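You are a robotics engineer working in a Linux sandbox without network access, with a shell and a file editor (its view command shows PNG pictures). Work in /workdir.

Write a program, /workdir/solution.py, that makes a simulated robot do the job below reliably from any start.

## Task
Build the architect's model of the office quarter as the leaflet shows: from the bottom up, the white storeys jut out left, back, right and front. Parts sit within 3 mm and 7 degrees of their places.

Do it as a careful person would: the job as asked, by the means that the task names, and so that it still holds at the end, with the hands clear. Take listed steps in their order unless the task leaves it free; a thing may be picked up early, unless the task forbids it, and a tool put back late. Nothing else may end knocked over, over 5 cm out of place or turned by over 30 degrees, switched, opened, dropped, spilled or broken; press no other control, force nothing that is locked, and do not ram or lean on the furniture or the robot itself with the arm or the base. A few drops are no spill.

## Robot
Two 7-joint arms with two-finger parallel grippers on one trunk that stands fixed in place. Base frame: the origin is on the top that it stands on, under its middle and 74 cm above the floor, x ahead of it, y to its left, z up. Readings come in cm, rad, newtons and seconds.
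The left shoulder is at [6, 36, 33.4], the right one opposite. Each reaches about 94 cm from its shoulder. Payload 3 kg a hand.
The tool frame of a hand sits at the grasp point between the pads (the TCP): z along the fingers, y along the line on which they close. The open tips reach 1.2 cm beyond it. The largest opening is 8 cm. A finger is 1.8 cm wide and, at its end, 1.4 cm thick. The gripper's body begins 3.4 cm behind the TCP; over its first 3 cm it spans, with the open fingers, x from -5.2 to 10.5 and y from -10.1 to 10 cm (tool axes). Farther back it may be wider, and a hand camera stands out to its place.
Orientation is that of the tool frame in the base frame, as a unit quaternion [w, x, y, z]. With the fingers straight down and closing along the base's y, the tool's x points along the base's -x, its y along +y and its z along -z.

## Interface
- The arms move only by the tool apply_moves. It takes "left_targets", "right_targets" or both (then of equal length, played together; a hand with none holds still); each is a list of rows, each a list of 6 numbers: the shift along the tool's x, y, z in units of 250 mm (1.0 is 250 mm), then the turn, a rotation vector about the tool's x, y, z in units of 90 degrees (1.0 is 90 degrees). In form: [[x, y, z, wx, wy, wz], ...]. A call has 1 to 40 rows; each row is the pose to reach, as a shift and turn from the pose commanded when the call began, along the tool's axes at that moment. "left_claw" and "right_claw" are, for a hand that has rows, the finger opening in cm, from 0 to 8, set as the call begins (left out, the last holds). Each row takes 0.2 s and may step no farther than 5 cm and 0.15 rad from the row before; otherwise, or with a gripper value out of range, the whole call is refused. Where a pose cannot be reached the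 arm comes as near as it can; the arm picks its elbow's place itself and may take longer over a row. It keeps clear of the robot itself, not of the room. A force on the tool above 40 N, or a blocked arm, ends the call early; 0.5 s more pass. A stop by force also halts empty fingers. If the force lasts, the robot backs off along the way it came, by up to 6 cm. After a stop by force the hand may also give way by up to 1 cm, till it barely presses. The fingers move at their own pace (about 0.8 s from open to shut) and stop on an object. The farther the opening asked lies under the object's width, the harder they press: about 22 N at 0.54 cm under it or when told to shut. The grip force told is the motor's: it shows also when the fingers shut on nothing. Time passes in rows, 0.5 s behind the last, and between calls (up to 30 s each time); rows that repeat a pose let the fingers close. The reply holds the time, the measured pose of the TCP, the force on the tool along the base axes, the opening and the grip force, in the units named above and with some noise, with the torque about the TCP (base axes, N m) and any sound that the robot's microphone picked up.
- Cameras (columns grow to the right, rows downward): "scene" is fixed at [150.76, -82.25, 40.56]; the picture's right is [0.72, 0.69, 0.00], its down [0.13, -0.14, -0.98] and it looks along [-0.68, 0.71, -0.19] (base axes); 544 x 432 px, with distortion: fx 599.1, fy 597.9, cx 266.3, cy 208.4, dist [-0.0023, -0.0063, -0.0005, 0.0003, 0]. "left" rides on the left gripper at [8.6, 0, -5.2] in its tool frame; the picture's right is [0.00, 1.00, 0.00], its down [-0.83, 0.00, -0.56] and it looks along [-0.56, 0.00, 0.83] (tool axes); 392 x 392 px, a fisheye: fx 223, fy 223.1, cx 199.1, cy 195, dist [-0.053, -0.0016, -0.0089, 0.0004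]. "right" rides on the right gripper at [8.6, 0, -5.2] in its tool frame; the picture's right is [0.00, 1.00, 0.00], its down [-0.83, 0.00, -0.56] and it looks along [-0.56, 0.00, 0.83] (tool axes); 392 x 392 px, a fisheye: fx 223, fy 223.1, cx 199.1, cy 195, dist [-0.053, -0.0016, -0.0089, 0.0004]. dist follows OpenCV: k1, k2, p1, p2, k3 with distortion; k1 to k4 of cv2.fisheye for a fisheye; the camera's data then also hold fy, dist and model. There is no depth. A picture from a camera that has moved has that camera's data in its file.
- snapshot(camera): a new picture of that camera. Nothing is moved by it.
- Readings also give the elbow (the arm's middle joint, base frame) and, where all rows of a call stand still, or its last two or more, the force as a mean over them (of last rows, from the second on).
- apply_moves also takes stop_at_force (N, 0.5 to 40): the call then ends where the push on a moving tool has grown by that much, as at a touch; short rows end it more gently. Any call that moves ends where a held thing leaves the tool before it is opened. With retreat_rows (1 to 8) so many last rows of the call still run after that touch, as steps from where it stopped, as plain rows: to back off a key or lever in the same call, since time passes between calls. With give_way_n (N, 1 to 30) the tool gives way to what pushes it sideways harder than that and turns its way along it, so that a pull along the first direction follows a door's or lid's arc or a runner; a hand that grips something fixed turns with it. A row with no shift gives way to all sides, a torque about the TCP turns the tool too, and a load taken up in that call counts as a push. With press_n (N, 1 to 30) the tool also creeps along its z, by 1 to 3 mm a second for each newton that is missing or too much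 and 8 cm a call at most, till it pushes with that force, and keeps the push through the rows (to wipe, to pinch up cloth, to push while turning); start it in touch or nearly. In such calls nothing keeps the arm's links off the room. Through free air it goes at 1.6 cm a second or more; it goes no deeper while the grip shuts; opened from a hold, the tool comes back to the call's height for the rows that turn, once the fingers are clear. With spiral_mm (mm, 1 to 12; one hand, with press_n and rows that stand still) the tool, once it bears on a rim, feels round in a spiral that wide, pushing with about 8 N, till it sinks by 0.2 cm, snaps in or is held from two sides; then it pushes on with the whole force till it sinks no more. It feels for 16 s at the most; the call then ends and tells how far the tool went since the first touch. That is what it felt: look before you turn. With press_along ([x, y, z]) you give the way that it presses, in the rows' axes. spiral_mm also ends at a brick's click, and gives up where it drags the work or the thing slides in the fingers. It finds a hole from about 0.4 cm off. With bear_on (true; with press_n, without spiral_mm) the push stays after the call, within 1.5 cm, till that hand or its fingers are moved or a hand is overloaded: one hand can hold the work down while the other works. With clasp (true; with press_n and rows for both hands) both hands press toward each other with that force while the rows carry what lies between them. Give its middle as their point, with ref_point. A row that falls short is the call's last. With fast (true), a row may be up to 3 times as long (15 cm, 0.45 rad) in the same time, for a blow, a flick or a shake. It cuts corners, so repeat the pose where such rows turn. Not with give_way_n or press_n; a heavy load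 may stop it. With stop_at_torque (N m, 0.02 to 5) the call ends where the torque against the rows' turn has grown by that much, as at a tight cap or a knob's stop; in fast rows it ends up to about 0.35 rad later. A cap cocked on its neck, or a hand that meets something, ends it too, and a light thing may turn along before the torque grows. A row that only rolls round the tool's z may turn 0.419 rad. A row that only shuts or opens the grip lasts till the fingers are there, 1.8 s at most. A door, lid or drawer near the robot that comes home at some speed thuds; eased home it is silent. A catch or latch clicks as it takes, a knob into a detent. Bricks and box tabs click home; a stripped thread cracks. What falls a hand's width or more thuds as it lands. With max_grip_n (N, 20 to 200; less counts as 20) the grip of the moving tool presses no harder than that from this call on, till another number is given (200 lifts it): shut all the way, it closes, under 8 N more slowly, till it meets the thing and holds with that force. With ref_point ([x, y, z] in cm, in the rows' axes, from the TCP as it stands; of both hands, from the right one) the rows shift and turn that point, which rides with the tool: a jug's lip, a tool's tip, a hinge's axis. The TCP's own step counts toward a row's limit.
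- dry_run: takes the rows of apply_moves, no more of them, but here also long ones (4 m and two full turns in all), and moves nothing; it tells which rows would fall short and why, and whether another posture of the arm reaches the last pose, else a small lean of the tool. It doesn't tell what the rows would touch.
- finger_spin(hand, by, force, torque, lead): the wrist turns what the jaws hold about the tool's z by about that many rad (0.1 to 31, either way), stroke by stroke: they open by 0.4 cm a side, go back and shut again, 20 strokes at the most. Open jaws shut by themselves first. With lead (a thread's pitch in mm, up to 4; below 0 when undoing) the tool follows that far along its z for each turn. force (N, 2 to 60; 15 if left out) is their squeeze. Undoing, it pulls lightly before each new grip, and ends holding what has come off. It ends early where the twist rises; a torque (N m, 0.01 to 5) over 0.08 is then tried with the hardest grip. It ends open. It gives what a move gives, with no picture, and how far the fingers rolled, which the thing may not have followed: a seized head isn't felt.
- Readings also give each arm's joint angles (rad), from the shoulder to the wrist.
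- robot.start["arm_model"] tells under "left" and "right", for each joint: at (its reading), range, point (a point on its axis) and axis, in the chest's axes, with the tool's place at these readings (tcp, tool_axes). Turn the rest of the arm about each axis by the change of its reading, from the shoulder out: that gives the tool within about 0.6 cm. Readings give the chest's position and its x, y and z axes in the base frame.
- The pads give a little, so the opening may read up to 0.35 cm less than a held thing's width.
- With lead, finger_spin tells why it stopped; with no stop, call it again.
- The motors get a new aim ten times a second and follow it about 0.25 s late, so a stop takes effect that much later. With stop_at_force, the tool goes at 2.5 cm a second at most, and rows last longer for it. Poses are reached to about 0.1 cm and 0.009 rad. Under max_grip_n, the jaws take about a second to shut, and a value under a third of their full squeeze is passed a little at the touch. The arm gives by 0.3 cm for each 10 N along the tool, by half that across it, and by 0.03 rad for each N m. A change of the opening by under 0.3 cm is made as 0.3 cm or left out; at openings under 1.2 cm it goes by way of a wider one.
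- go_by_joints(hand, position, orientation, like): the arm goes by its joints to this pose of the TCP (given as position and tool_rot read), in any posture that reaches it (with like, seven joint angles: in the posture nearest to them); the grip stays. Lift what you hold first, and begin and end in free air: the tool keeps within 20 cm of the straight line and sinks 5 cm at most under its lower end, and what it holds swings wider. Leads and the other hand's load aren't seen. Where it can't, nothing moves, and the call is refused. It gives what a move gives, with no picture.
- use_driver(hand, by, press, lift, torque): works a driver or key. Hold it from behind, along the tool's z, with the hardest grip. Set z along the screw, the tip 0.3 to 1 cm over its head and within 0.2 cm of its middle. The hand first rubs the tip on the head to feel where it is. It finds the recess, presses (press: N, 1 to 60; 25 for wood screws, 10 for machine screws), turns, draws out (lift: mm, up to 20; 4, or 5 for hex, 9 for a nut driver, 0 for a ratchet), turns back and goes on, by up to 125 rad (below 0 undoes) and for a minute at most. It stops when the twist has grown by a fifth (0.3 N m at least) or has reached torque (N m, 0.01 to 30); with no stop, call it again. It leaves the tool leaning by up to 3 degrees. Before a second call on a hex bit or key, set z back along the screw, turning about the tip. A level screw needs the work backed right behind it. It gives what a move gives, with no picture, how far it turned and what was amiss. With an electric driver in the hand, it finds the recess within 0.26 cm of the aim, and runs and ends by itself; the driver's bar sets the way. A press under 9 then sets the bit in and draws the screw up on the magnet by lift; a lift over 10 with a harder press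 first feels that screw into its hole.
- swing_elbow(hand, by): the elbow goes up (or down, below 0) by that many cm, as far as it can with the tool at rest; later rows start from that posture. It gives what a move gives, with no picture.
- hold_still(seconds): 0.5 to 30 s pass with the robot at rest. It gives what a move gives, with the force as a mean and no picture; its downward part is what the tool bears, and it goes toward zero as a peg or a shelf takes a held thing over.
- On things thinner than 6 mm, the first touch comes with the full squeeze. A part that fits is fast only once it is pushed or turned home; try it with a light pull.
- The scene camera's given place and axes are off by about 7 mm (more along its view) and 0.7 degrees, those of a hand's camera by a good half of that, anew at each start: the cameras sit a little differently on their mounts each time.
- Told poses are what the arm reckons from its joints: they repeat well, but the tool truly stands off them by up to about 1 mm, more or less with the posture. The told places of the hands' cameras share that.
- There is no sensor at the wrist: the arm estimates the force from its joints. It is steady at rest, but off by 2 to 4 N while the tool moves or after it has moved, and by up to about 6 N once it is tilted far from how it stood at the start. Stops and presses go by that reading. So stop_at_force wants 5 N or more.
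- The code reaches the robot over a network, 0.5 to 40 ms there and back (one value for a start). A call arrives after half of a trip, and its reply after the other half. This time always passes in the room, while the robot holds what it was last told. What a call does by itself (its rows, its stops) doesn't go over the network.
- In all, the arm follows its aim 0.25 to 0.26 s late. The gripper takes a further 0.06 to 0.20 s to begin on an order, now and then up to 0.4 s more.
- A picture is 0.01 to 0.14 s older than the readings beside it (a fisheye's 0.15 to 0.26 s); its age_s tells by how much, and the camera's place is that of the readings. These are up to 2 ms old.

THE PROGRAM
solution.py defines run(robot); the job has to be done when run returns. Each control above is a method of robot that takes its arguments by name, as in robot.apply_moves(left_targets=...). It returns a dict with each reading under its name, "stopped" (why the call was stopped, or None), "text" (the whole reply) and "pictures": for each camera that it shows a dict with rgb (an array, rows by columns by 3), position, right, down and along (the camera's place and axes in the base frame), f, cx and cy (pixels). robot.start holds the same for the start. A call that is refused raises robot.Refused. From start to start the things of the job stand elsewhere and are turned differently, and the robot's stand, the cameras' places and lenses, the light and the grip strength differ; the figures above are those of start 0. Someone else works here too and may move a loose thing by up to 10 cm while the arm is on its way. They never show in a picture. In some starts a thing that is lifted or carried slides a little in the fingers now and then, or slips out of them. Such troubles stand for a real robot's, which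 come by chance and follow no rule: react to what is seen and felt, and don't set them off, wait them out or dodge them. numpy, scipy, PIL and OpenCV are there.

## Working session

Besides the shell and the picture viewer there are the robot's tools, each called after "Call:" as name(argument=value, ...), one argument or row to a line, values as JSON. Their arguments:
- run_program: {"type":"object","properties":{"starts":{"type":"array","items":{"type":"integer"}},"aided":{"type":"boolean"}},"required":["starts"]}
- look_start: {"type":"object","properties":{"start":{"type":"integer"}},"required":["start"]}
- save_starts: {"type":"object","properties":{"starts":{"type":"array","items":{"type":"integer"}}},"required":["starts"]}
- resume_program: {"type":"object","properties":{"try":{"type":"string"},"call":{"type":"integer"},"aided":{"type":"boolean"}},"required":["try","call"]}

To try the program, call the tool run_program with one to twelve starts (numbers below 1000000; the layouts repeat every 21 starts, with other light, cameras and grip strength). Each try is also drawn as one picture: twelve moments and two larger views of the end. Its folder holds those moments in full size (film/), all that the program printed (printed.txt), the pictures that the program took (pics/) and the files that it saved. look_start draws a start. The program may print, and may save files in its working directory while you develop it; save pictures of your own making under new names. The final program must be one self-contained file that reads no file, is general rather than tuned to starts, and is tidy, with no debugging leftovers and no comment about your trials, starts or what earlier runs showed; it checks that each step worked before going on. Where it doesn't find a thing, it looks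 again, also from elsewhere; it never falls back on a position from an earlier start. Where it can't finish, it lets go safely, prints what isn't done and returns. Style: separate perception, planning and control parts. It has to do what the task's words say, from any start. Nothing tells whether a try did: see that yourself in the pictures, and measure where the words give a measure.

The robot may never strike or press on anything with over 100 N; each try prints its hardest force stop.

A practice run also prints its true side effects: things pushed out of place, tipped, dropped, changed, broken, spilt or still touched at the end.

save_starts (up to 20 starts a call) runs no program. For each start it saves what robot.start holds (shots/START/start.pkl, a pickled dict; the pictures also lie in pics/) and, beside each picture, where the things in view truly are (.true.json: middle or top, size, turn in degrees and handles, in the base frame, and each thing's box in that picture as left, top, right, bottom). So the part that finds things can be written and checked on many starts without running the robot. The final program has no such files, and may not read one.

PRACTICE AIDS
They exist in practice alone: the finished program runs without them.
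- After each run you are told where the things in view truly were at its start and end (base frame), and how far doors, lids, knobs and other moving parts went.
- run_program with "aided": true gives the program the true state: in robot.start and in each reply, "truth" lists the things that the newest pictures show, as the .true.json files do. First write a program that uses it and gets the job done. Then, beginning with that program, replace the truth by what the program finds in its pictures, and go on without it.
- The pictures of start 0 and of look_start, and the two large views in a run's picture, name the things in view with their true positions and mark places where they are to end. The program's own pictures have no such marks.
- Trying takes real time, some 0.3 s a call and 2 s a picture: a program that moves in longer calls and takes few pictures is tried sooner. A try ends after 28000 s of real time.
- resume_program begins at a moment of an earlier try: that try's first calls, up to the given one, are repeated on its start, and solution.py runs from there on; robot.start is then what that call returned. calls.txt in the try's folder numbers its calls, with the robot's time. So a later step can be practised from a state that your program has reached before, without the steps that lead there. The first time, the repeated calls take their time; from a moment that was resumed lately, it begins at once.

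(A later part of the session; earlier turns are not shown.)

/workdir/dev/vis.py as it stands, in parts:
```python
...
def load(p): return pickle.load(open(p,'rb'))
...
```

```bash
cd /workdir && cut -c1-210 runs/009_start0/log.txt | grep -v "^  *0\.[0-9]" | head -230
```

```text
[52 c8 p2] scan plinth 0.44 [49.46 12.33  0.89] lean 0.0 yaw 90.2 3.7s
[54 c8 p2] scan board 0.38 [53.99 11.83  0.02] lean 0.0 yaw 90.3 1.7s
[55 c8 p2] scan leaflet 0.39 [34.29 20.84  0.67] lean 30.0 yaw 94.7 0.8s
[296 c57 p25] calibrated [49.03 12.74  0.89] lean 0.0 yaw 90.0 [array([-0.19, -0.13, -0.17,  0.24, -0.14,  0.25]), array([ 0.09, -0.19,  0.03,  0.4 ,  0.42,  0.08])]
[297 c57 p25] layout [53.51 12.29  0.02] lean 0.1 yaw 90.0 [33.8  20.86  0.59] lean 29.5 yaw 94.6
[300 c57 p25] find wing floor 3.0s 
[301 c57 p25] find solar roof 1.5s 
[303 c57 p25] find dome 1.1s 
[304 c57 p25] find footbridge 1.8s 
[309 c57 p25] find tower top 4.4s 
[398 c64 p28] look_closer 
[399 c64 p28] find roof garden 1.5s 
[407 c64 p28] find tree 7.4s 
[408 c64 p28] find lobby block 1.2s 
[409 c64 p28] find round hall 1.1s 
[415 c64 p28] find storey 5.9s 
[437 c64 p28] find spire 21.8s 
[854 c93 p40] look_closer 
[854 c93 p40] ==== step 0 lower wing floor
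[855 c93 p40] PLAN wing floor cost 2.5 seats True 1.1s
      pick left c0.8 tcp [57.04 47.14  2.64] lean 0 yaw -65 w4.4 o6.2 hold [0.   0.   1.73]
      drop left c1.7 tcp [43.03 19.55  4.41] lean 0 yaw -90 w4.4 o6.2 hold [0.   0.   1.73]
[894 c96 p41]   track wing floor score 0.40 (was 0.54) seen 92 moved [ 0.07  0.    0.    0.01 -0.52  0.02] truth d [ 0.08 -0.06 -0.05] tilt 0/0.5 dyaw -0.2
[894 c96 p41]   track wing floor score 0.52 (was 0.49) seen 112 moved [-0.01  0.05 -0.01  0.04 -0.24 -0.02] truth d [ 0.03 -0.01 -0.04] tilt 0/0.2 dyaw -0.2
[894 c96 p41]   track solar roof score 0.47 (was 0.56) seen 114 moved [ 0.    0.04 -0.01  0.   -0.04 -0.18] truth d [ 0.04 -0.04 -0.04] tilt 0/0.0 dyaw -0.1
[910 c98 p41]   feel False left to go [ 0.11 -0.03 -0.  ] F [-0.9 -0.3  1.7] 
[919 c99 p41]   closed True 4.37 21.3
[967 c102 p42]   held wing floor score 0.53 moved(tool) [-0.03  0.   -0.01] [-0.01 -0.41  0.15] truth d [ 0.01 -0.03 -0.03] tilt 0/0.4 dyaw 0.0
[967 c102 p42]   plinth True [49.07 12.74  0.96] lean 0.0 yaw 90.1
[984 c104 p42]    stopped: stopped in row 10 (left hand): the force on the tool changed by as much as was asked; the commanded pose now l
[984 c104 p42]   feel True left to go [-0.02  0.02 -0.73] F [-1.3  2.3  0.9] load [43.08 19.52  3.23] lean 0.2 yaw 89.9
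[990 c106 p43]   held wing floor score 0.31 moved(tool) [ 0.08 -0.01  0.01] [-0.25 -1.72 -0.49] truth d [-0.04  0.04  0.26] tilt 0/1.7 dyaw 0.4
[990 c106 p43]   plinth True [49.07 12.72  0.97] lean 0.0 yaw 90.0
[1019 c108 p43]    stopped: stopped in row 9 (left hand): the force on the tool changed by as much as was asked; the commanded pose now li
[1019 c108 p43]   feel True left to go [ 0.03 -0.07 -0.38] F [ 0.3 -0.4  1. ] load [43.05 19.58  2.89] lean 0.6 yaw 90.2
[1036 c111 p44]   plinth True [49.07 12.74  0.93] lean 0.0 yaw 90.0
[1036 c111 p44]   track wing floor score 0.49 (was 0.49) seen 105 moved [ 0.02 -0.07 -0.01  0.62  0.01 -0.34] truth d [ 0.06 -0.05 -0.04] tilt 0/0.4 dyaw -0.2
[1036 c111 p44]   confirm lower wing floor True [0.01 0.4 ]
[1036 c111 p44] ==== step 1 upper wing floor
[1036 c111 p44] PLAN wing floor cost 2.5 seats True 0.4s
      pick left c0.9 tcp [67.21 45.14  2.63] lean 0 yaw -16 w4.4 o6.2 hold [0.   0.   1.73]
      drop left c1.5 tcp [43.07 19.55  6.45] lean 0 yaw -90 w4.4 o6.2 hold [0.   0.   1.73]
[1052 c113 p45]   track wing floor score 0.54 (was 0.54) seen 108 moved [-0.    0.02 -0.   -0.   -0.32  0.05] truth d [ 0.01 -0.04 -0.05] tilt 0/0.3 dyaw -0.2
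[1052 c113 p45]   track round hall score 0.44 (was 0.70) seen 47 moved [ 0.01  0.01 -0.   -0.17  0.04  0.02] truth d [ 0.02 -0.07 -0.04] tilt 0/0.2 dyaw -0.0
[1065 c115 p45]   feel False left to go [0.03 0.01 0.02] F [-0.7 -0.7  0.7] 
[1079 c116 p45]   closed True 4.37 22.0
[1126 c119 p46]   held wing floor score 0.51 moved(tool) [-0.02  0.   -0.02] [0.07 0.19 0.18] truth d [ 0.   -0.02  0.04] tilt 0/0.1 dyaw -0.2
[1126 c119 p46]   plinth True [49.09 12.74  0.97] lean 0.0 yaw 90.0
[1126 c119 p46]   track wing floor score 0.47 (was 0.49) seen 57 moved [-0.01 -0.   -0.02 -0.77  0.08  0.05] truth d [ 0.07 -0.07 -0.01] tilt 0/0.6 dyaw -0.1
[1158 c121 p46]   feel False left to go [-0.03  0.02 -0.21] F [-3.1  1.4  6.2] load [43.12 19.52  4.72] lean 0.3 yaw 90.0
[1177 c124 p47]   plinth True [49.07 12.73  0.92] lean 0.0 yaw 90.0
[1177 c124 p47]   track wing floor score 0.56 (was 0.54) seen 114 moved [ 0.    0.03 -0.02  0.04 -0.04  0.05] truth d [-0.   -0.06 -0.06] tilt 0/0.3 dyaw 0.0
[1177 c124 p47]   confirm upper wing floor True [0.04 0.28]
[1177 c124 p47] ==== step 2 solar roof
[1180 c124 p47] PLAN solar roof cost 3.7 seats True 2.1s
      pick left c2.4 tcp [48.82 45.62  2.41] lean 0 yaw 95 w4.4 o6.2 hold [-2.4   0.    1.48]
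      drop left c1.2 tcp [43.07 17.13  8.19] lean 0 yaw -90 w4.4 o6.2 hold [-2.4   0.    1.48]
[1216 c127 p48]   track solar roof score 0.65 (was 0.56) seen 105 moved [-0.    0.02  0.02  0.05  0.06 -0.06] truth d [ 0.03 -0.05 -0.  ] tilt 0/0.1 dyaw -0.0
[1216 c127 p48]   track footbridge score 0.41 (was 0.45) seen 107 moved [-0.06  0.   -0.    0.18  0.49  0.1 ] truth d [-0.05 -0.04 -0.06] tilt 0/0.5 dyaw -0.1
[1231 c129 p48]   feel False left to go [-0.04  0.05  0.04] F [0.1 1.5 1.7] 
[1242 c130 p48]   closed True 4.37 21.8
[1341 c134 p49]   held solar roof score 0.40 moved(tool) [-0.02  0.02  0.03] [0.05 0.21 0.43] truth d [-0.03 -0.07  0.07] tilt 1/0.4 dyaw -0.3
[1341 c134 p49]   plinth True [49.06 12.74  0.96] lean 0.0 yaw 90.0
[1341 c134 p49]   track wing floor score 0.00 (was 0.54) seen 44 moved [ 0.   -0.02 -0.   -0.03  0.02  0.13] truth d [-0.01 -0.07 -0.02] tilt 0/0.3 dyaw 0.1
[1385 c136 p49]   feel False left to go [-0.    0.05 -0.2 ] F [-1.7  1.   5.3] load [43.08 19.49  6.71] lean 0.3 yaw 89.7
[1412 c139 p50]   plinth True [49.09 12.75  0.93] lean 0.0 yaw 90.0
[1412 c139 p50]   track solar roof score 0.59 (was 0.56) seen 106 moved [ 0.01 -0.   -0.03  0.17  0.22  0.23] truth d [ 0.02 -0.   -0.06] tilt 0/0.0 dyaw -0.1
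[1412 c139 p50]   confirm solar roof True [0.07 0.12]
[1412 c139 p50] ==== step 3 round hall
[1412 c139 p50] PLAN round hall cost 1.1 seats True 0.5s
      pick left c0.7 tcp [65.81 33.43  2.34] lean 0 yaw 9 w5.0 o6.8 hold [-0.    0.    1.43]
      drop left c0.5 tcp [54.59 20.55  4.16] lean 0 yaw -15 w5.0 o6.8 hold [-0.    0.    1.43]
[1439 c141 p51]   track dome score 0.54 (was 0.65) seen 36 moved [ 0.    0.03  0.   -0.08 -0.    0.28] truth d [ 0.02 -0.06  0.  ] tilt 0/0.1 dyaw -0.0
[1440 c141 p51]   track tree score 0.42 (was 0.48) seen 35 moved [ 0.    0.04 -0.   -0.07  0.01  0.59] truth far
[1440 c141 p51]   track round hall score 0.41 (was 0.70) seen 62 moved [ 0.    0.02  0.01  0.   -0.02  0.27] truth d [ 0.01 -0.05 -0.03] tilt 0/0.0 dyaw -0.0
[1460 c143 p51]   feel False left to go [ 0.02 -0.01 -0.01] F [-0.1 -1.3  1.2] 
[1475 c144 p51]   closed True 4.99 22.1
[1527 c147 p52]   held round hall score 0.35 moved(tool) [-0.01  0.   -0.03] [ 0.04 -0.14  0.05] truth d [-0.02 -0.03  0.04] tilt 0/0.2 dyaw 0.0
[1527 c147 p52]   plinth True [49.02 12.74  0.91] lean 0.0 yaw 90.0
[1567 c149 p52]    stopped: stopped in row 14 (left hand): the force on the tool changed by as much as was asked; the commanded pose now l
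[1567 c149 p52]   feel True left to go [-0.03  0.01 -0.27] F [-0.5  0.1  2.2] load [54.54 20.53  2.74] lean 0.1 yaw -15.0
[1588 c152 p53]   plinth True [49.05 12.73  0.9 ] lean 0.0 yaw 90.0
[1588 c152 p53]   track round hall score 0.42 (was 0.70) seen 64 moved [-0.02  0.02  0.02  0.04 -0.2  -0.29] truth d [ 0.06 -0.07 -0.04] tilt 0/0.1 dyaw 0.0
[1588 c152 p53]   confirm round hall True [0.02 0.15]
[1588 c152 p53] ==== step 4 dome
[1589 c152 p53] PLAN dome cost 1.2 seats True 0.3s
      pick left c0.8 tcp [57.12 30.41  2.38] lean 0 yaw 5 w5.0 o6.8 hold [-0.    0.    1.48]
      drop left c0.4 tcp [54.55 20.53  6.37] lean 0 yaw -15 w5.0 o6.8 hold [-0.    0.    1.48]
[1601 c154 p54]   track dome score 0.60 (was 0.65) seen 38 moved [ 0.02  0.03  0.01  0.05 -0.07  0.35] truth d [ 0.04 -0.06  0.01] tilt 0/0.1 dyaw 0.0
[1601 c154 p54]   track tree score 0.06 (was 0.47) seen 23 moved [ 0.05 -0.02  0.    0.05  0.19  0.03] truth far
[1601 c154 p54] TROUBLE the tree is not where it was [63.31 12.32  1.61]
[1702 c162 p58]   plinth True [48.98 12.73  0.85] lean 0.0 yaw 90.0
[1702 c162 p58]   track dome score 0.60 (was 0.65) seen 31 moved [ 0.02 -0.07 -0.01 -0.09 -0.05  0.04] truth d [ 0.06 -0.13  0.  ] tilt 0/0.1 dyaw -0.0
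[1702 c162 p58]   track tree score 0.54 (was 0.58) seen 84 moved [ 0.02 -0.02 -0.    0.31 -0.27  0.04] truth far
[1702 c162 p58]   track tree score 0.51 (was 0.48) seen 133 moved [ 0.01 -0.04 -0.02 -0.12 -0.11 -0.92] truth far
[1702 c162 p58]   track lobby block score 0.52 (was 0.56) seen 156 moved [-0.02 -0.05 -0.01 -0.01  0.22 -0.02] truth d [ 0.   -0.09 -0.07] tilt 0/0.2 dyaw -0.4
[1702 c162 p58]   track spire score 0.47 (was 0.40) seen 95 moved [-0.01 -0.04  0.01 -0.3  -0.41  0.  ] truth d [ 0.01 -0.12  0.01] tilt 0/0.5 dyaw -0.0
[1704 c162 p58] find tree 1.4s 
[1704 c162 p58] ==== step 4 dome
[1705 c162 p58] PLAN dome cost 3.0 seats True 1.0s
      pick left c1.8 tcp [57.14 30.61  2.55] lean 15 yaw -85 w5.0 o6.8 hold [-0.24  0.    1.65]
      drop left c1.2 tcp [54.54 20.76  6.5 ] lean 15 yaw -105 w5.0 o6.8 hold [-0.24  0.    1.65]
[1764 c165 p59]   track dome score 0.50 (was 0.65) seen 28 moved [-0.02  0.01  0.01 -0.1   0.   -0.12] truth d [ 0.04 -0.12  0.01] tilt 0/0.2 dyaw -0.0
[1786 c167 p59]   feel False left to go [-0.   -0.   -0.03] F [-2.2  2.2  0.8] 
[1800 c168 p59]   closed True 4.9 19.7
[1848 c171 p60]   held dome score 0.33 moved(tool) [ 0.04  0.   -0.02] [-0.05 -0.11 -0.02] truth d [-0.04 -0.13  0.03] tilt 0/0.4 dyaw 0.0
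[1848 c171 p60]   plinth True [48.99 12.71  0.92] lean 0.0 yaw 89.9
[1848 c171 p60]   track round hall score 0.35 (was 0.70) seen 42 moved [ 0.05  0.04 -0.01  0.11 -0.04  0.2 ] truth d [ 0.06 -0.05 -0.02] tilt 0/0.3 dyaw -0.0
[1893 c173 p60]    stopped: stopped in row 14 (left hand): the force on the tool changed by as much as was asked; the commanded pose now l
[1893 c173 p60]   feel True left to go [-0.07  0.04 -0.23] F [-2.3 -1.2  1.8] load [54.6 20.5  4.9] lean 0.1 yaw -105.2
[1916 c176 p61]   plinth True [49.04 12.72  0.89] lean 0.0 yaw 89.9
[1916 c176 p61]   track dome score 0.57 (was 0.65) seen 38 moved [-0.01  0.03  0.    0.01  0.12 -0.16] truth d [ 0.04 -0.07 -0.  ] tilt 0/0.1 dyaw -0.0
[1916 c176 p61]   confirm dome True [0.09 0.14]
[1916 c176 p61] ==== step 5 footbridge
[1918 c176 p61] PLAN footbridge cost 3.2 seats True 1.5s
      pick left c2.1 tcp [42.18 39.74  3.71] lean 15 yaw 76 w2.0 o3.8 hold [-0.09  0.    2.82]
      drop left c1.1 tcp [54.04 12.63  4.72] lean 15 yaw -90 w2.0 o3.8 hold [-0.09  0.    2.82]
[1971 c179 p62]   track footbridge score 0.64 (was 0.45) seen 58 moved [ 0.07  0.01 -0.01 -0.14  0.08 -0.09] truth d [ 0.02 -0.03 -0.06] tilt 0/0.6 dyaw -0.2
[1993 c181 p62]   feel False left to go [-0.   -0.06 -0.01] F [-1.5 -0.5  0.4] 
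[2008 c182 p62]   closed True 1.99 22.6
[2132 c186 p63]   held footbridge score 0.32 moved(tool) [-0.06 -0.   -0.02] [ 0.09 -0.34 -0.02] truth d [-0.01 -0.1   0.01] tilt 1/0.6 dyaw 0.1
[2132 c186 p63]   plinth True [48.99 12.73  0.9 ] lean 0.0 yaw 90.0
[2178 c188 p63]   feel False left to go [0.04 0.01 0.03] F [-1.5 -0.5 -0.8] load [53.96 12.71  1.61] lean 0.3 yaw 90.2
[2204 c191 p64]   plinth True [49.02 12.7   0.88] lean 0.0 yaw 90.0
[2204 c191 p64]   track footbridge score 0.45 (was 0.45) seen 58 moved [ 0.02  0.04 -0.02 -0.02  0.04 -0.23] truth d [-0.   -0.08  0.22] tilt 0/0.3 dyaw -0.0
[2204 c191 p64]   confirm footbridge True [0.04 0.22]
[2204 c191 p64] ==== step 6 tree 1
[2205 c191 p64] PLAN tree cost 1.2 seats True 0.5s
      pick right c0.4 tcp [ 55.55 -24.65   3.79] lean 0 yaw 9 w2.3 o4.1 hold [-0.    0.    3.78]
      drop right c0.8 tcp [48.62 19.7   5.36] lean 0 yaw 15 w2.3 o4.1 hold [-0.    0.    3.78]
[2240 c192 p64]    stopped: stopped in row 25 (left hand): the arm was blocked (upper arm on something outside); the commanded pose is now
[2240 c192 p64] TROUBLE the left arm did not get through: stopped in row 25 (left hand): the arm was blocked (upper arm on something outside); the commanded pose is now the measured one [30.26 41.52 38.1 ]
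[2305 c197 p66] route right None 1.8s [30.12 37.52 18.37]
[2349 c201 p68] ==== step 6 tree 1
[2350 c201 p68] PLAN tree cost 1.4 seats True 0.6s
      pick left c0.7 tcp [70.   11.51  3.78] lean 0 yaw -18 w2.3 o4.1 hold [-0.    0.    3.78]
      drop left c0.7 tcp [48.62 19.7   5.36] lean 0 yaw -15 w2.3 o4.1 hold [-0.    0.    3.78]
[2384 c203 p69]   track tree score 0.46 (was 0.58) seen 33 moved [-0.03  0.04  0.01  0.06  0.88  0.1 ] truth far
[2384 c203 p69]   track tree score 0.51 (was 0.48) seen 49 moved [ 0.    0.02  0.   -0.13 -0.01  0.3 ] truth far
[2384 c203 p69]   track lobby block score 0.44 (was 0.56) seen 73 moved [ 0.06 -0.01 -0.    0.36  0.06 -0.06] truth d [ 0.07 -0.1  -0.07] tilt 0/0.5 dyaw -0.4
[2384 c203 p69]   track spire score 0.54 (was 0.40) seen 50 moved [ 0.02  0.03 -0.    0.12 -0.02  0.02] truth d [ 0.03 -0.08  0.01] tilt 0/0.5 dyaw 0.0
[2384 c203 p69]   track tree score 0.45 (was 0.46) seen 51 moved [ 0.04  0.01  0.   -0.04 -0.12 -0.22] truth far
[2402 c205 p69]   feel False left to go [-0.06  0.02 -0.03] F [-0.3  1.2  0.5] 
[2404 c206 p70]   track tree score 0.45 (was 0.58) seen 72 moved [-0.01 -0.01  0.02  0.23  1.67  0.14] truth far
[2404 c206 p70]   track tree score 0.48 (was 0.48) seen 100 moved [ 0.   -0.01  0.01 -0.15  0.09  0.14] truth far
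[2404 c206 p70]   track lobby block score 0.44 (was 0.56) seen 73 moved [ 0.06 -0.01 -0.    0.36  0.06 -0.06] truth d [ 0.07 -0.1  -0.07] tilt 0/0.5 dyaw -0.4
[2404 c206 p70]   track spire score 0.52 (was 0.40) seen 106 moved [ 0.02 -0.03  0.    0.03 -0.03 -0.06] truth d [ 0.05 -0.12  0.01] tilt 0/0.5 dyaw -0.0
[2404 c206 p70]   track tree score 0.42 (was 0.46) seen 103 moved [ 0.01 -0.02  0.01 -0.1  -0.93  0.9 ] truth far
[2421 c208 p70]   feel False left to go [-0.01 -0.02 -0.  ] F [-1.6 -0.5  0.8] 
[2429 c209 p70]   closed True 2.21 20.4
[2486 c212 p71]   held tree score 0.10 moved(tool) [-0.04  0.   -0.02] [0.16 0.2  0.  ] truth far
[2486 c212 p71]   plinth True [49.04 12.73  0.93] lean 0.0 yaw 90.0
[2516 c214 p71]    stopped: stopped in row 10 (left hand): the force on the tool changed by as much as was asked; the commanded pose now l
[2516 c214 p71]   feel True left to go [-0.04  0.03 -1.32] F [-2.   0.   0.7] load [48.69 19.71  2.71] lean 0.1 yaw -14.9
[2528 c216 p72]   held tree score 0.04 moved(tool) [-0.03  0.   -0.  ] [0.02 0.18 0.  ] truth far
[2528 c216 p72]   plinth True [49.08 12.76  0.92] lean 0.0 yaw 90.0
[2547 c218 p72]    stopped: stopped in row 5 (left hand): the force on the tool changed by as much as was asked; the commanded pose now li
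[2547 c218 p72]   feel True left to go [-0.01  0.09 -1.34] F [-2.3 -1.1  1.2] load [48.7  19.67  2.7 ] lean 0.2 yaw -15.1
[2562 c220 p73]   held tree score 0.04 moved(tool) [-0.03  0.   -0.  ] [-0.01  0.15  0.01] truth far
[2562 c220 p73]   plinth True [49.07 12.72  0.93] lean 0.0 yaw 90.0
[2587 c222 p73]    stopped: stopped in row 6 (left hand): the force on the tool changed by as much as was asked; the commanded pose now li
[2587 c222 p73]   feel True left to go [-0.09 -0.1  -1.34] F [-2.1  0.5  0. ] load [48.91 19.79  2.71] lean 0.5 yaw -15.1
[2632 c225 p73]    stopped: stopped in row 7 (left hand): the force on the tool changed by as much as was asked; the commanded pose now li
[2632 c225 p73]   feel True left to go [ 0.    0.09 -1.12] F [-0.5 -2.3  0. ] load [48.74 19.79  2.5 ] lean 0.3 yaw -14.9
[2692 c228 p73]    stopped: stopped in row 12 (left hand): the force on the tool changed by as much as was asked; the commanded pose now l
[2692 c228 p73]   feel True left to go [-0.02  0.06 -0.44] F [-2.1 -2.3  0.9] load [48.62 19.8   1.82] lean 0.2 yaw -15.1
[2735 c229 p73]   feel False left to go [-0.15  0.04 -0.61] F [-2.  -1.7 15.6] load [48.79 19.75  1.64] lean 0.6 yaw -15.1
[2779 c232 p74]   plinth True [49.08 12.71  0.92] lean 0.0 yaw 89.9
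[2779 c232 p74]   track tree score 0.33 (was 0.58) seen 29 moved [-0.09  0.03 -0.   -0.1  -0.31  0.11] truth far
[2779 c232 p74]   confirm tree 1 True [0.07 0.9 ]
[2779 c232 p74] ==== step 7 tree 2
[2779 c232 p74] PLAN tree cost 2.4 seats True 0.1s
      pick left c1.8 tcp [ 55.55 -24.65   3.79] lean 0 yaw -51 w2.3 o4.1 hold [-0.    0.    3.78]
      drop left c0.6 tcp [56.47  2.7   5.4 ] lean 0 yaw -30 w2.3 o4.1 hold [-0.    0.    3.78]
[2806 c234 p75]   track tree score 0.55 (was 0.64) seen 31 moved [-0.14  0.05  0.    0.86  0.18  0.02] truth d [-0.09  0.    0.01] tilt 0/0.9 dyaw 0.0
[2806 c234 p75]   track storey score 0.34 (was 0.60) seen 130 moved [-0.11  0.01 -0.01 -0.01  0.03 -0.02] truth d [-0.1  -0.05 -0.05] tilt 0/0.0 dyaw 0.0
[2806 c234 p75]   track storey score 0.83 (was 0.53) seen 60 moved [-0.07 -0.04 -0.04  0.18 -0.19  0.05] truth d [-0.   -0.08 -0.07] tilt 0/0.3 dyaw 0.1
[2806 c234 p75]   track storey score 0.58 (was 0.52) seen 94 moved [-0.04 -0.03 -0.05 -0.49  1.1   0.07] truth d [-0.04 -0.04  0.  ] tilt 0/2.1 dyaw 0.2
[2824 c236 p75]   feel False left to go [ 0.07 -0.02  0.01] F [-1.2  0.3  0.7] 
[2826 c237 p76]   track tree score 0.50 (was 0.64) seen 71 moved [ 0.01 -0.    0.02  0.43  0.32 -0.04] truth d [-0.08  0.    0.03] tilt 0/1.4 dyaw 0.0
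[2826 c237 p76]   track storey score 0.36 (was 0.60) seen 253 moved [ 0.04  0.    0.03  0.   -0.53 -0.47] truth d [ 0.05 -0.06 -0.01] tilt 0/0.5 dyaw -0.4
[2826 c237 p76]   track storey score 0.75 (was 0.53) seen 114 moved [ 0.    0.    0.02  0.02 -0.05 -0.06] truth d [-0.   -0.08 -0.05] tilt 0/0.3 dyaw -0.0
[2826 c237 p76]   track storey score 0.51 (was 0.52) seen 206 moved [-0.    0.02 -0.   -0.26  0.03  0.18] truth d [-0.04 -0.02 -0.  ] tilt 0/1.8 dyaw 0.3
[2842 c239 p76]   feel False left to go [-0.02  0.04  0.01] F [-0.1  1.4  1.8] 
[2851 c240 p76]   closed True 2.19 20.2
[2907 c243 p77]   held tree score 0.34 moved(tool) [-0.05  0.01 -0.01] [0.21 0.29 0.01] truth d [-0.02  0.02  0.01] tilt 1/0.4 dyaw 0.0
[2907 c243 p77]   plinth True [49.01 12.77  0.93] lean 0.0 yaw 90.0
[2959 c245 p77]    stopped: stopped in row 18 (left hand): the force on the tool changed by as much as was asked; the commanded pose now l
[2959 c245 p77]   feel True left to go [ 0.03  0.07 -0.26] F [-1.2 -0.8  2.2] load [56.41  2.7   1.65] lean 0.4 yaw -29.9
[2989 c248 p78]   plinth True [49.01 12.76  0.9 ] lean 0.0 yaw 90.0
[2989 c248 p78]   track tree score 0.49 (was 0.64) seen 31 moved [-0.04  0.03  0.01  0.76  0.96 -0.  ] truth d [-0.04 -0.07  0.  ] tilt 0/0.9 dyaw 0.0
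[2989 c248 p78]   confirm tree 2 True [0.08 0.92]
[2989 c248 p78] ==== step 8 tree 3
[2996 c248 p78] PLAN tree cost 10.8 seats True 7.2s
      pick left c3.0 tcp [60.31 14.45  2.38] lean 1 yaw -15 w0.5 o2.3 hold [-0.33  0.    0.95]
      drop right c0.9 tcp [52.42  2.76  5.78] lean 0 yaw 30 w2.3 o4.1 hold [-0.    0.    4.18] 
      meet left c3.0 tcp [ 53.5 -12.   15. ] lean 48 yaw -82 w0.5 o2.3 hold [-0.33  0.    0.95] 
      meet right c0.9 tcp [ 54.21 -14.52  16.93] lean 48 yaw 82 w2.3 o4.1 hold [-0.    0.    4.18]
[3035 c250 p79]   track spire score 0.57 (was 0.40) seen 28 moved [ 0.01 -0.07  0.    0.31 -0.72 -0.  ] truth d [ 0.07 -0.19  0.02] tilt 0/1.2 dyaw -0.0
[3035 c250 p79]   track tree score 0.43 (was 0.46) seen 45 moved [-0.01  0.03  0.   -0.04 -0.2   0.4 ] truth far
[3053 c252 p79]   feel False left to go [ 0.    0.01 -0.04] F [-1.2 -1.2  0.9] 
[3054 c253 p80]   track spire score 0.58 (was 0.40) seen 28 moved [ 0.   -0.02  0.    0.33 -0.55 -0.08] truth d [ 0.07 -0.2   0.02] tilt 0/1.8 dyaw 0.0
[3054 c253 p80]   track tree score 0.39 (was 0.46) seen 89 moved [-0.    0.03  0.    0.05  0.35 -0.33] truth far
[3070 c255 p80]   feel False left to go [ 0.01 -0.07  0.05] F [ 0.5 -0.8 -0.1] 
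[3087 c256 p80]   closed True 0.48 22.2
[3147 c259 p81]   held tree score 0.24 moved(tool) [-0.03  0.01 -0.01] [0.01 0.37 0.03] truth far
[3188 c261 p82]   offered [-0.02 -0.02 -0.03  0.11  0.02 -0.06] truth far
[3205 c263 p82]   feel False left to go [ 0.01 -0.03 -0.07] F [ 0.  -0.9  2. ] 
[3207 c264 p83]   offered [-0.02 -0.08 -0.05 -0.15 -0.04 -0.03] truth far
[3222 c266 p83]   feel False left to go [-0.01  0.02  0.02] F [ 1.  -1.2  1.8] 
[3229 c267 p83]   closed True 2.16 19.0
[3253 c269 p83] route left None 3.8s [29.98 42.01 38.4 ]
[3253 c269 p83] TROUBLE the left hand has no clear way back None
[3253 c269 p83] PLAN tree cost 9.5 seats False 0.1s
      pick right c0.0 tcp [ 54.26 -14.55  16.94] lean 49 yaw 82 w2.3 oNone hold [-0.02  0.    4.18]
      drop right c9.5 tcp [41.49 -4.22  5.08] lean 0 yaw 30 w2.3 o4.1 hold [-0.02  0.    4.18]
[3256 c269 p83] route left None 3.5s [29.98 42.01 38.4 ]
[3256 c269 p83] PLAN tree cost 9.5 seats False 0.1s
      pick right c0.0 tcp [ 54.26 -14.55  16.94] lean 49 yaw 82 w2.3 oNone hold [-0.02  0.    4.18]
      drop right c9.5 tcp [41.49 -4.22  5.08] lean 0 yaw 30 w2.3 o4.1 hold [-0.02  0.    4.18]
[3260 c269 p83] route left None 3.4s [29.98 42.01 38.4 ]
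[3260 c269 p83] PLAN tree cost 9.5 seats False 0.1s
      pick right c0.0 tcp [ 54.26 -14.55  16.94] lean 49 yaw 82 w2.3 oNone hold [-0.02  0.    4.18]
      drop right c9.5 tcp [41.49 -4.22  5.08] lean 0 yaw 30 w2.3 o4.1 hold [-0.02  0.    4.18]
[3263 c269 p83] route left None 3.4s [29.98 42.01 38.4 ]
[3263 c269 p83] PLAN tree cost 9.5 seats False 0.1s
      pick right c0.0 tcp [ 54.26 -14.55  16.94] lean 49 yaw 82 w2.3 oNone hold [-0.02  0.    4.18]
      drop right c9.5 tcp [41.49 -4.22  5.08] lean 0 yaw 30 w2.3 o4.1 hold [-0.02  0.    4.18]
[3267 c269 p83] route left None 3.8s [29.98 42.01 38.4 ]
[3267 c269 p83] ==== step 8 tree 3
```

View /workdir/runs/009_start1/film.png

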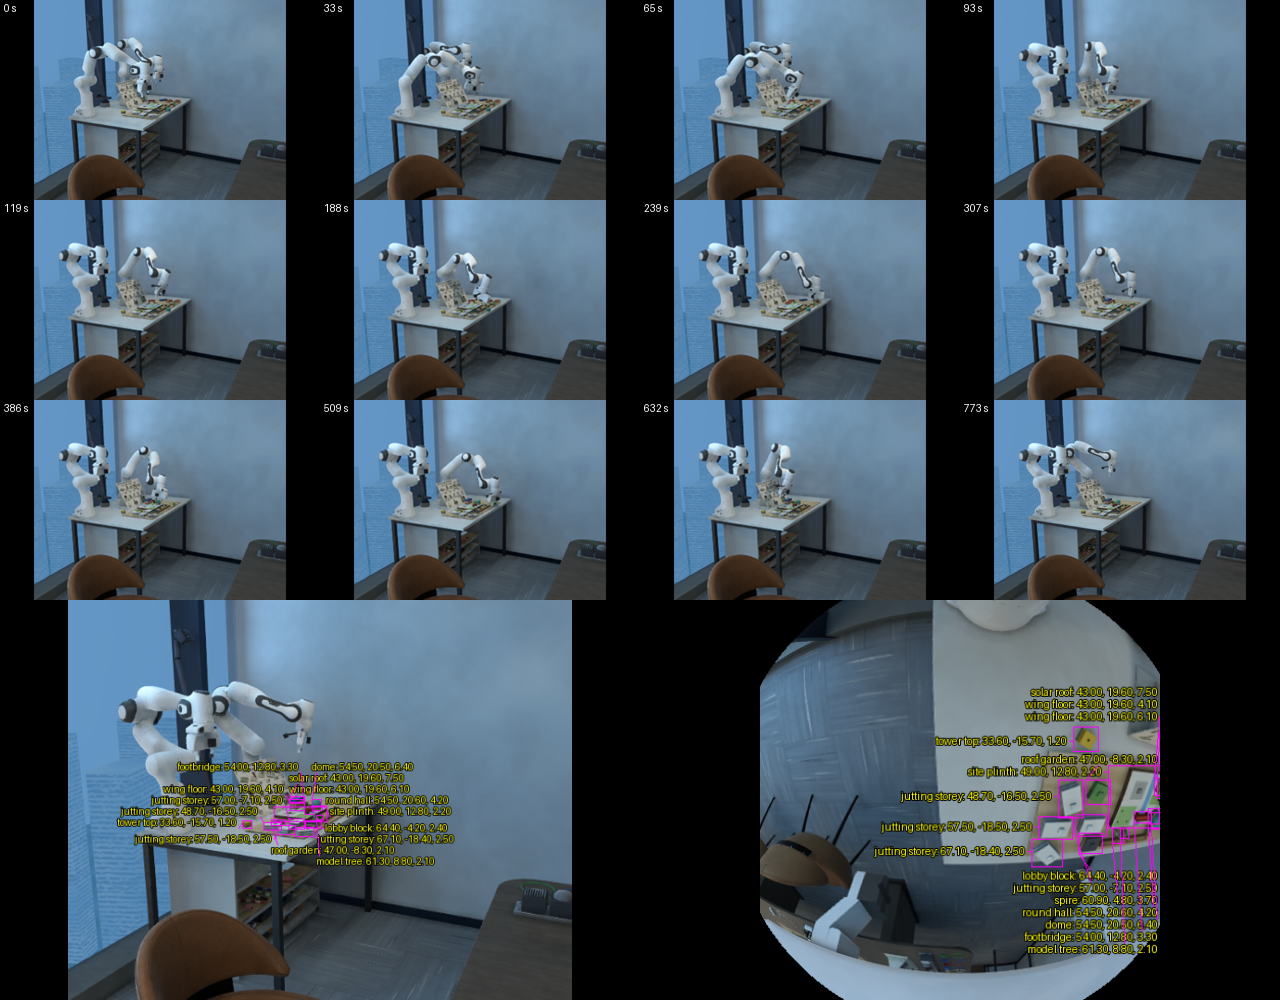

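```bash
cd /workdir && grep -n "blocked\|TROUBLE" runs/009_start1/log.txt | cut -c1-260;  grep -n "TROUBLE" runs/009_start0/log.txt | cut -c1-50,190-260 | head -5; ls runs/009_start1/film runs/009_start1/pics | head -30; python3 - <<'E'
import pickle
s=pickle.load(open('/workdir/shots/0/start.pkl','rb'))
import numpy as np
print(s.keys()); print(s['arm_model']['left'])
E
```

```text
112:[1074 c122 p41] TROUBLE the tree is not where it was [61.56  8.49  2.06]
144:[1332 c145 p49] TROUBLE the tree is not where it was [47.48 28.62  2.14]
153:[1478 c154 p53]    stopped: stopped in row 19 (left hand): the arm was blocked (upper arm on something outside); the commanded pose is now
154:[1478 c154 p53] TROUBLE the left arm did not get through: stopped in row 19 (left hand): the arm was blocked (upper arm on something outside); the commanded pose is now the measured one [37.85 37.1  29.44]
202:[2508 c222 p75]    stopped: stopped in row 18 (left hand): the arm was blocked (upper arm on something outside); the commanded pose is now
203:[2508 c222 p75] TROUBLE the left arm did not get through: stopped in row 18 (left hand): the arm was blocked (upper arm on something outside); the commanded pose is now the measured one [39.08 43.78 33.59]
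210:[2864 c249 p88]    stopped: stopped in row 18 (left hand): the arm was blocked (upper arm on something outside); the commanded pose is now
211:[2864 c249 p88] TROUBLE the left arm did not get through: stopped in row 18 (left hand): the arm was blocked (upper arm on something outside); the commanded pose is now the measured one [39.21 41.35 33.76]
218:[3199 c276 p101]    stopped: stopped in row 19 (left hand): the arm was blocked (upper arm on something outside); the commanded pose is now
219:[3199 c276 p101] TROUBLE the left arm did not get through: stopped in row 19 (left hand): the arm was blocked (upper arm on something outside); the commanded pose is now the measured one [36.52 42.56 34.58]
226:[3288 c284 p105] TROUBLE the job ends None
227:[3367 c285 p105]    stopped: stopped in row 18 (left hand): the arm was blocked (upper arm on something outside); the commanded pose is now
114:[1601 c154 p54] TROUBLE the tree is not where 
156:[2240 c192 p64] TROUBLE the left arm did not g [30.26 41.52 38.1 ]
237:[3253 c269 p83] TROUBLE the left hand has no c
258:[3682 c289 p92] TROUBLE the left arm did not g [37.22 43.34 34.05]
279:[3784 c294 p92] TROUBLE the left arm did not g[36.27 43.42 33.61]
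runs/009_start1/film:
00_0s.png
01_33s.png
02_65s.png
03_93s.png
04_119s.png
05_188s.png
06_239s.png
07_307s.png
08_386s.png
09_509s.png
10_632s.png
11_773s.png

runs/009_start1/pics:
000_left.json
000_left.png
000_right.json
000_right.png
000_scene.json
000_scene.png
006_left.json
006_left.png
011_right.json
011_right.png
014_right.json
014_right.png
016_right.json
016_right.png
019_right.json
dict_keys(['stopped', 'text', 'time_s', 'left_position', 'left_tool_rot', 'left_ft_force', 'left_moment', 'left_opening', 'left_grasp_force', 'left_joint angles', 'left_elbow', 'right_position', 'right_tool_rot', 'right_ft_force', 'right_moment', 'right_opening', 'right_grasp_force', 'right_joint angles', 'right_elbow', 'chest position', 'chest axes', 'pictures', 'arm_model'])
{'at': [-0.13963, -0.21869, 0.01134, 2.45481, 0.00349, 0.90478, -0.13107], 'range': [[-2.86234, 2.86234], [-1.72788, 1.72788], [-2.86234, 2.86234], [0.10472, 3.03687], [-2.86234, 2.86234], [-0.57596, 3.12414], [-3.64774, 2.07694]], 'point': [[6.0, 36.0, 0.0], [6.0, 36.0, 0.0], [-0.79, 35.05, 30.85], [7.2, 36.07, 32.64], [42.2, 40.64, 15.43], [42.2, 40.64, 15.43], [50.94, 41.79, 4.73]], 'axis': [[0.0, 0.0, -1.0], [-0.1392, 0.9903, 0.0], [0.2148, 0.0302, -0.9762], [-0.1283, 0.9917, 0.0025], [-0.78, -0.1024, 0.6173], [-0.1304, 0.9915, -0.0003], [-0.0007, 0.0002, 1.0]], 'slides': [False, False, False, False, False, False, False], 'tcp': [50.94, 41.79, -5.27], 'tool_axes': [[-1.0, 0.0003, -0.0007], [0.0003, 1.0, -0.0002], [0.0007, -0.0002, -1.0]]}
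```

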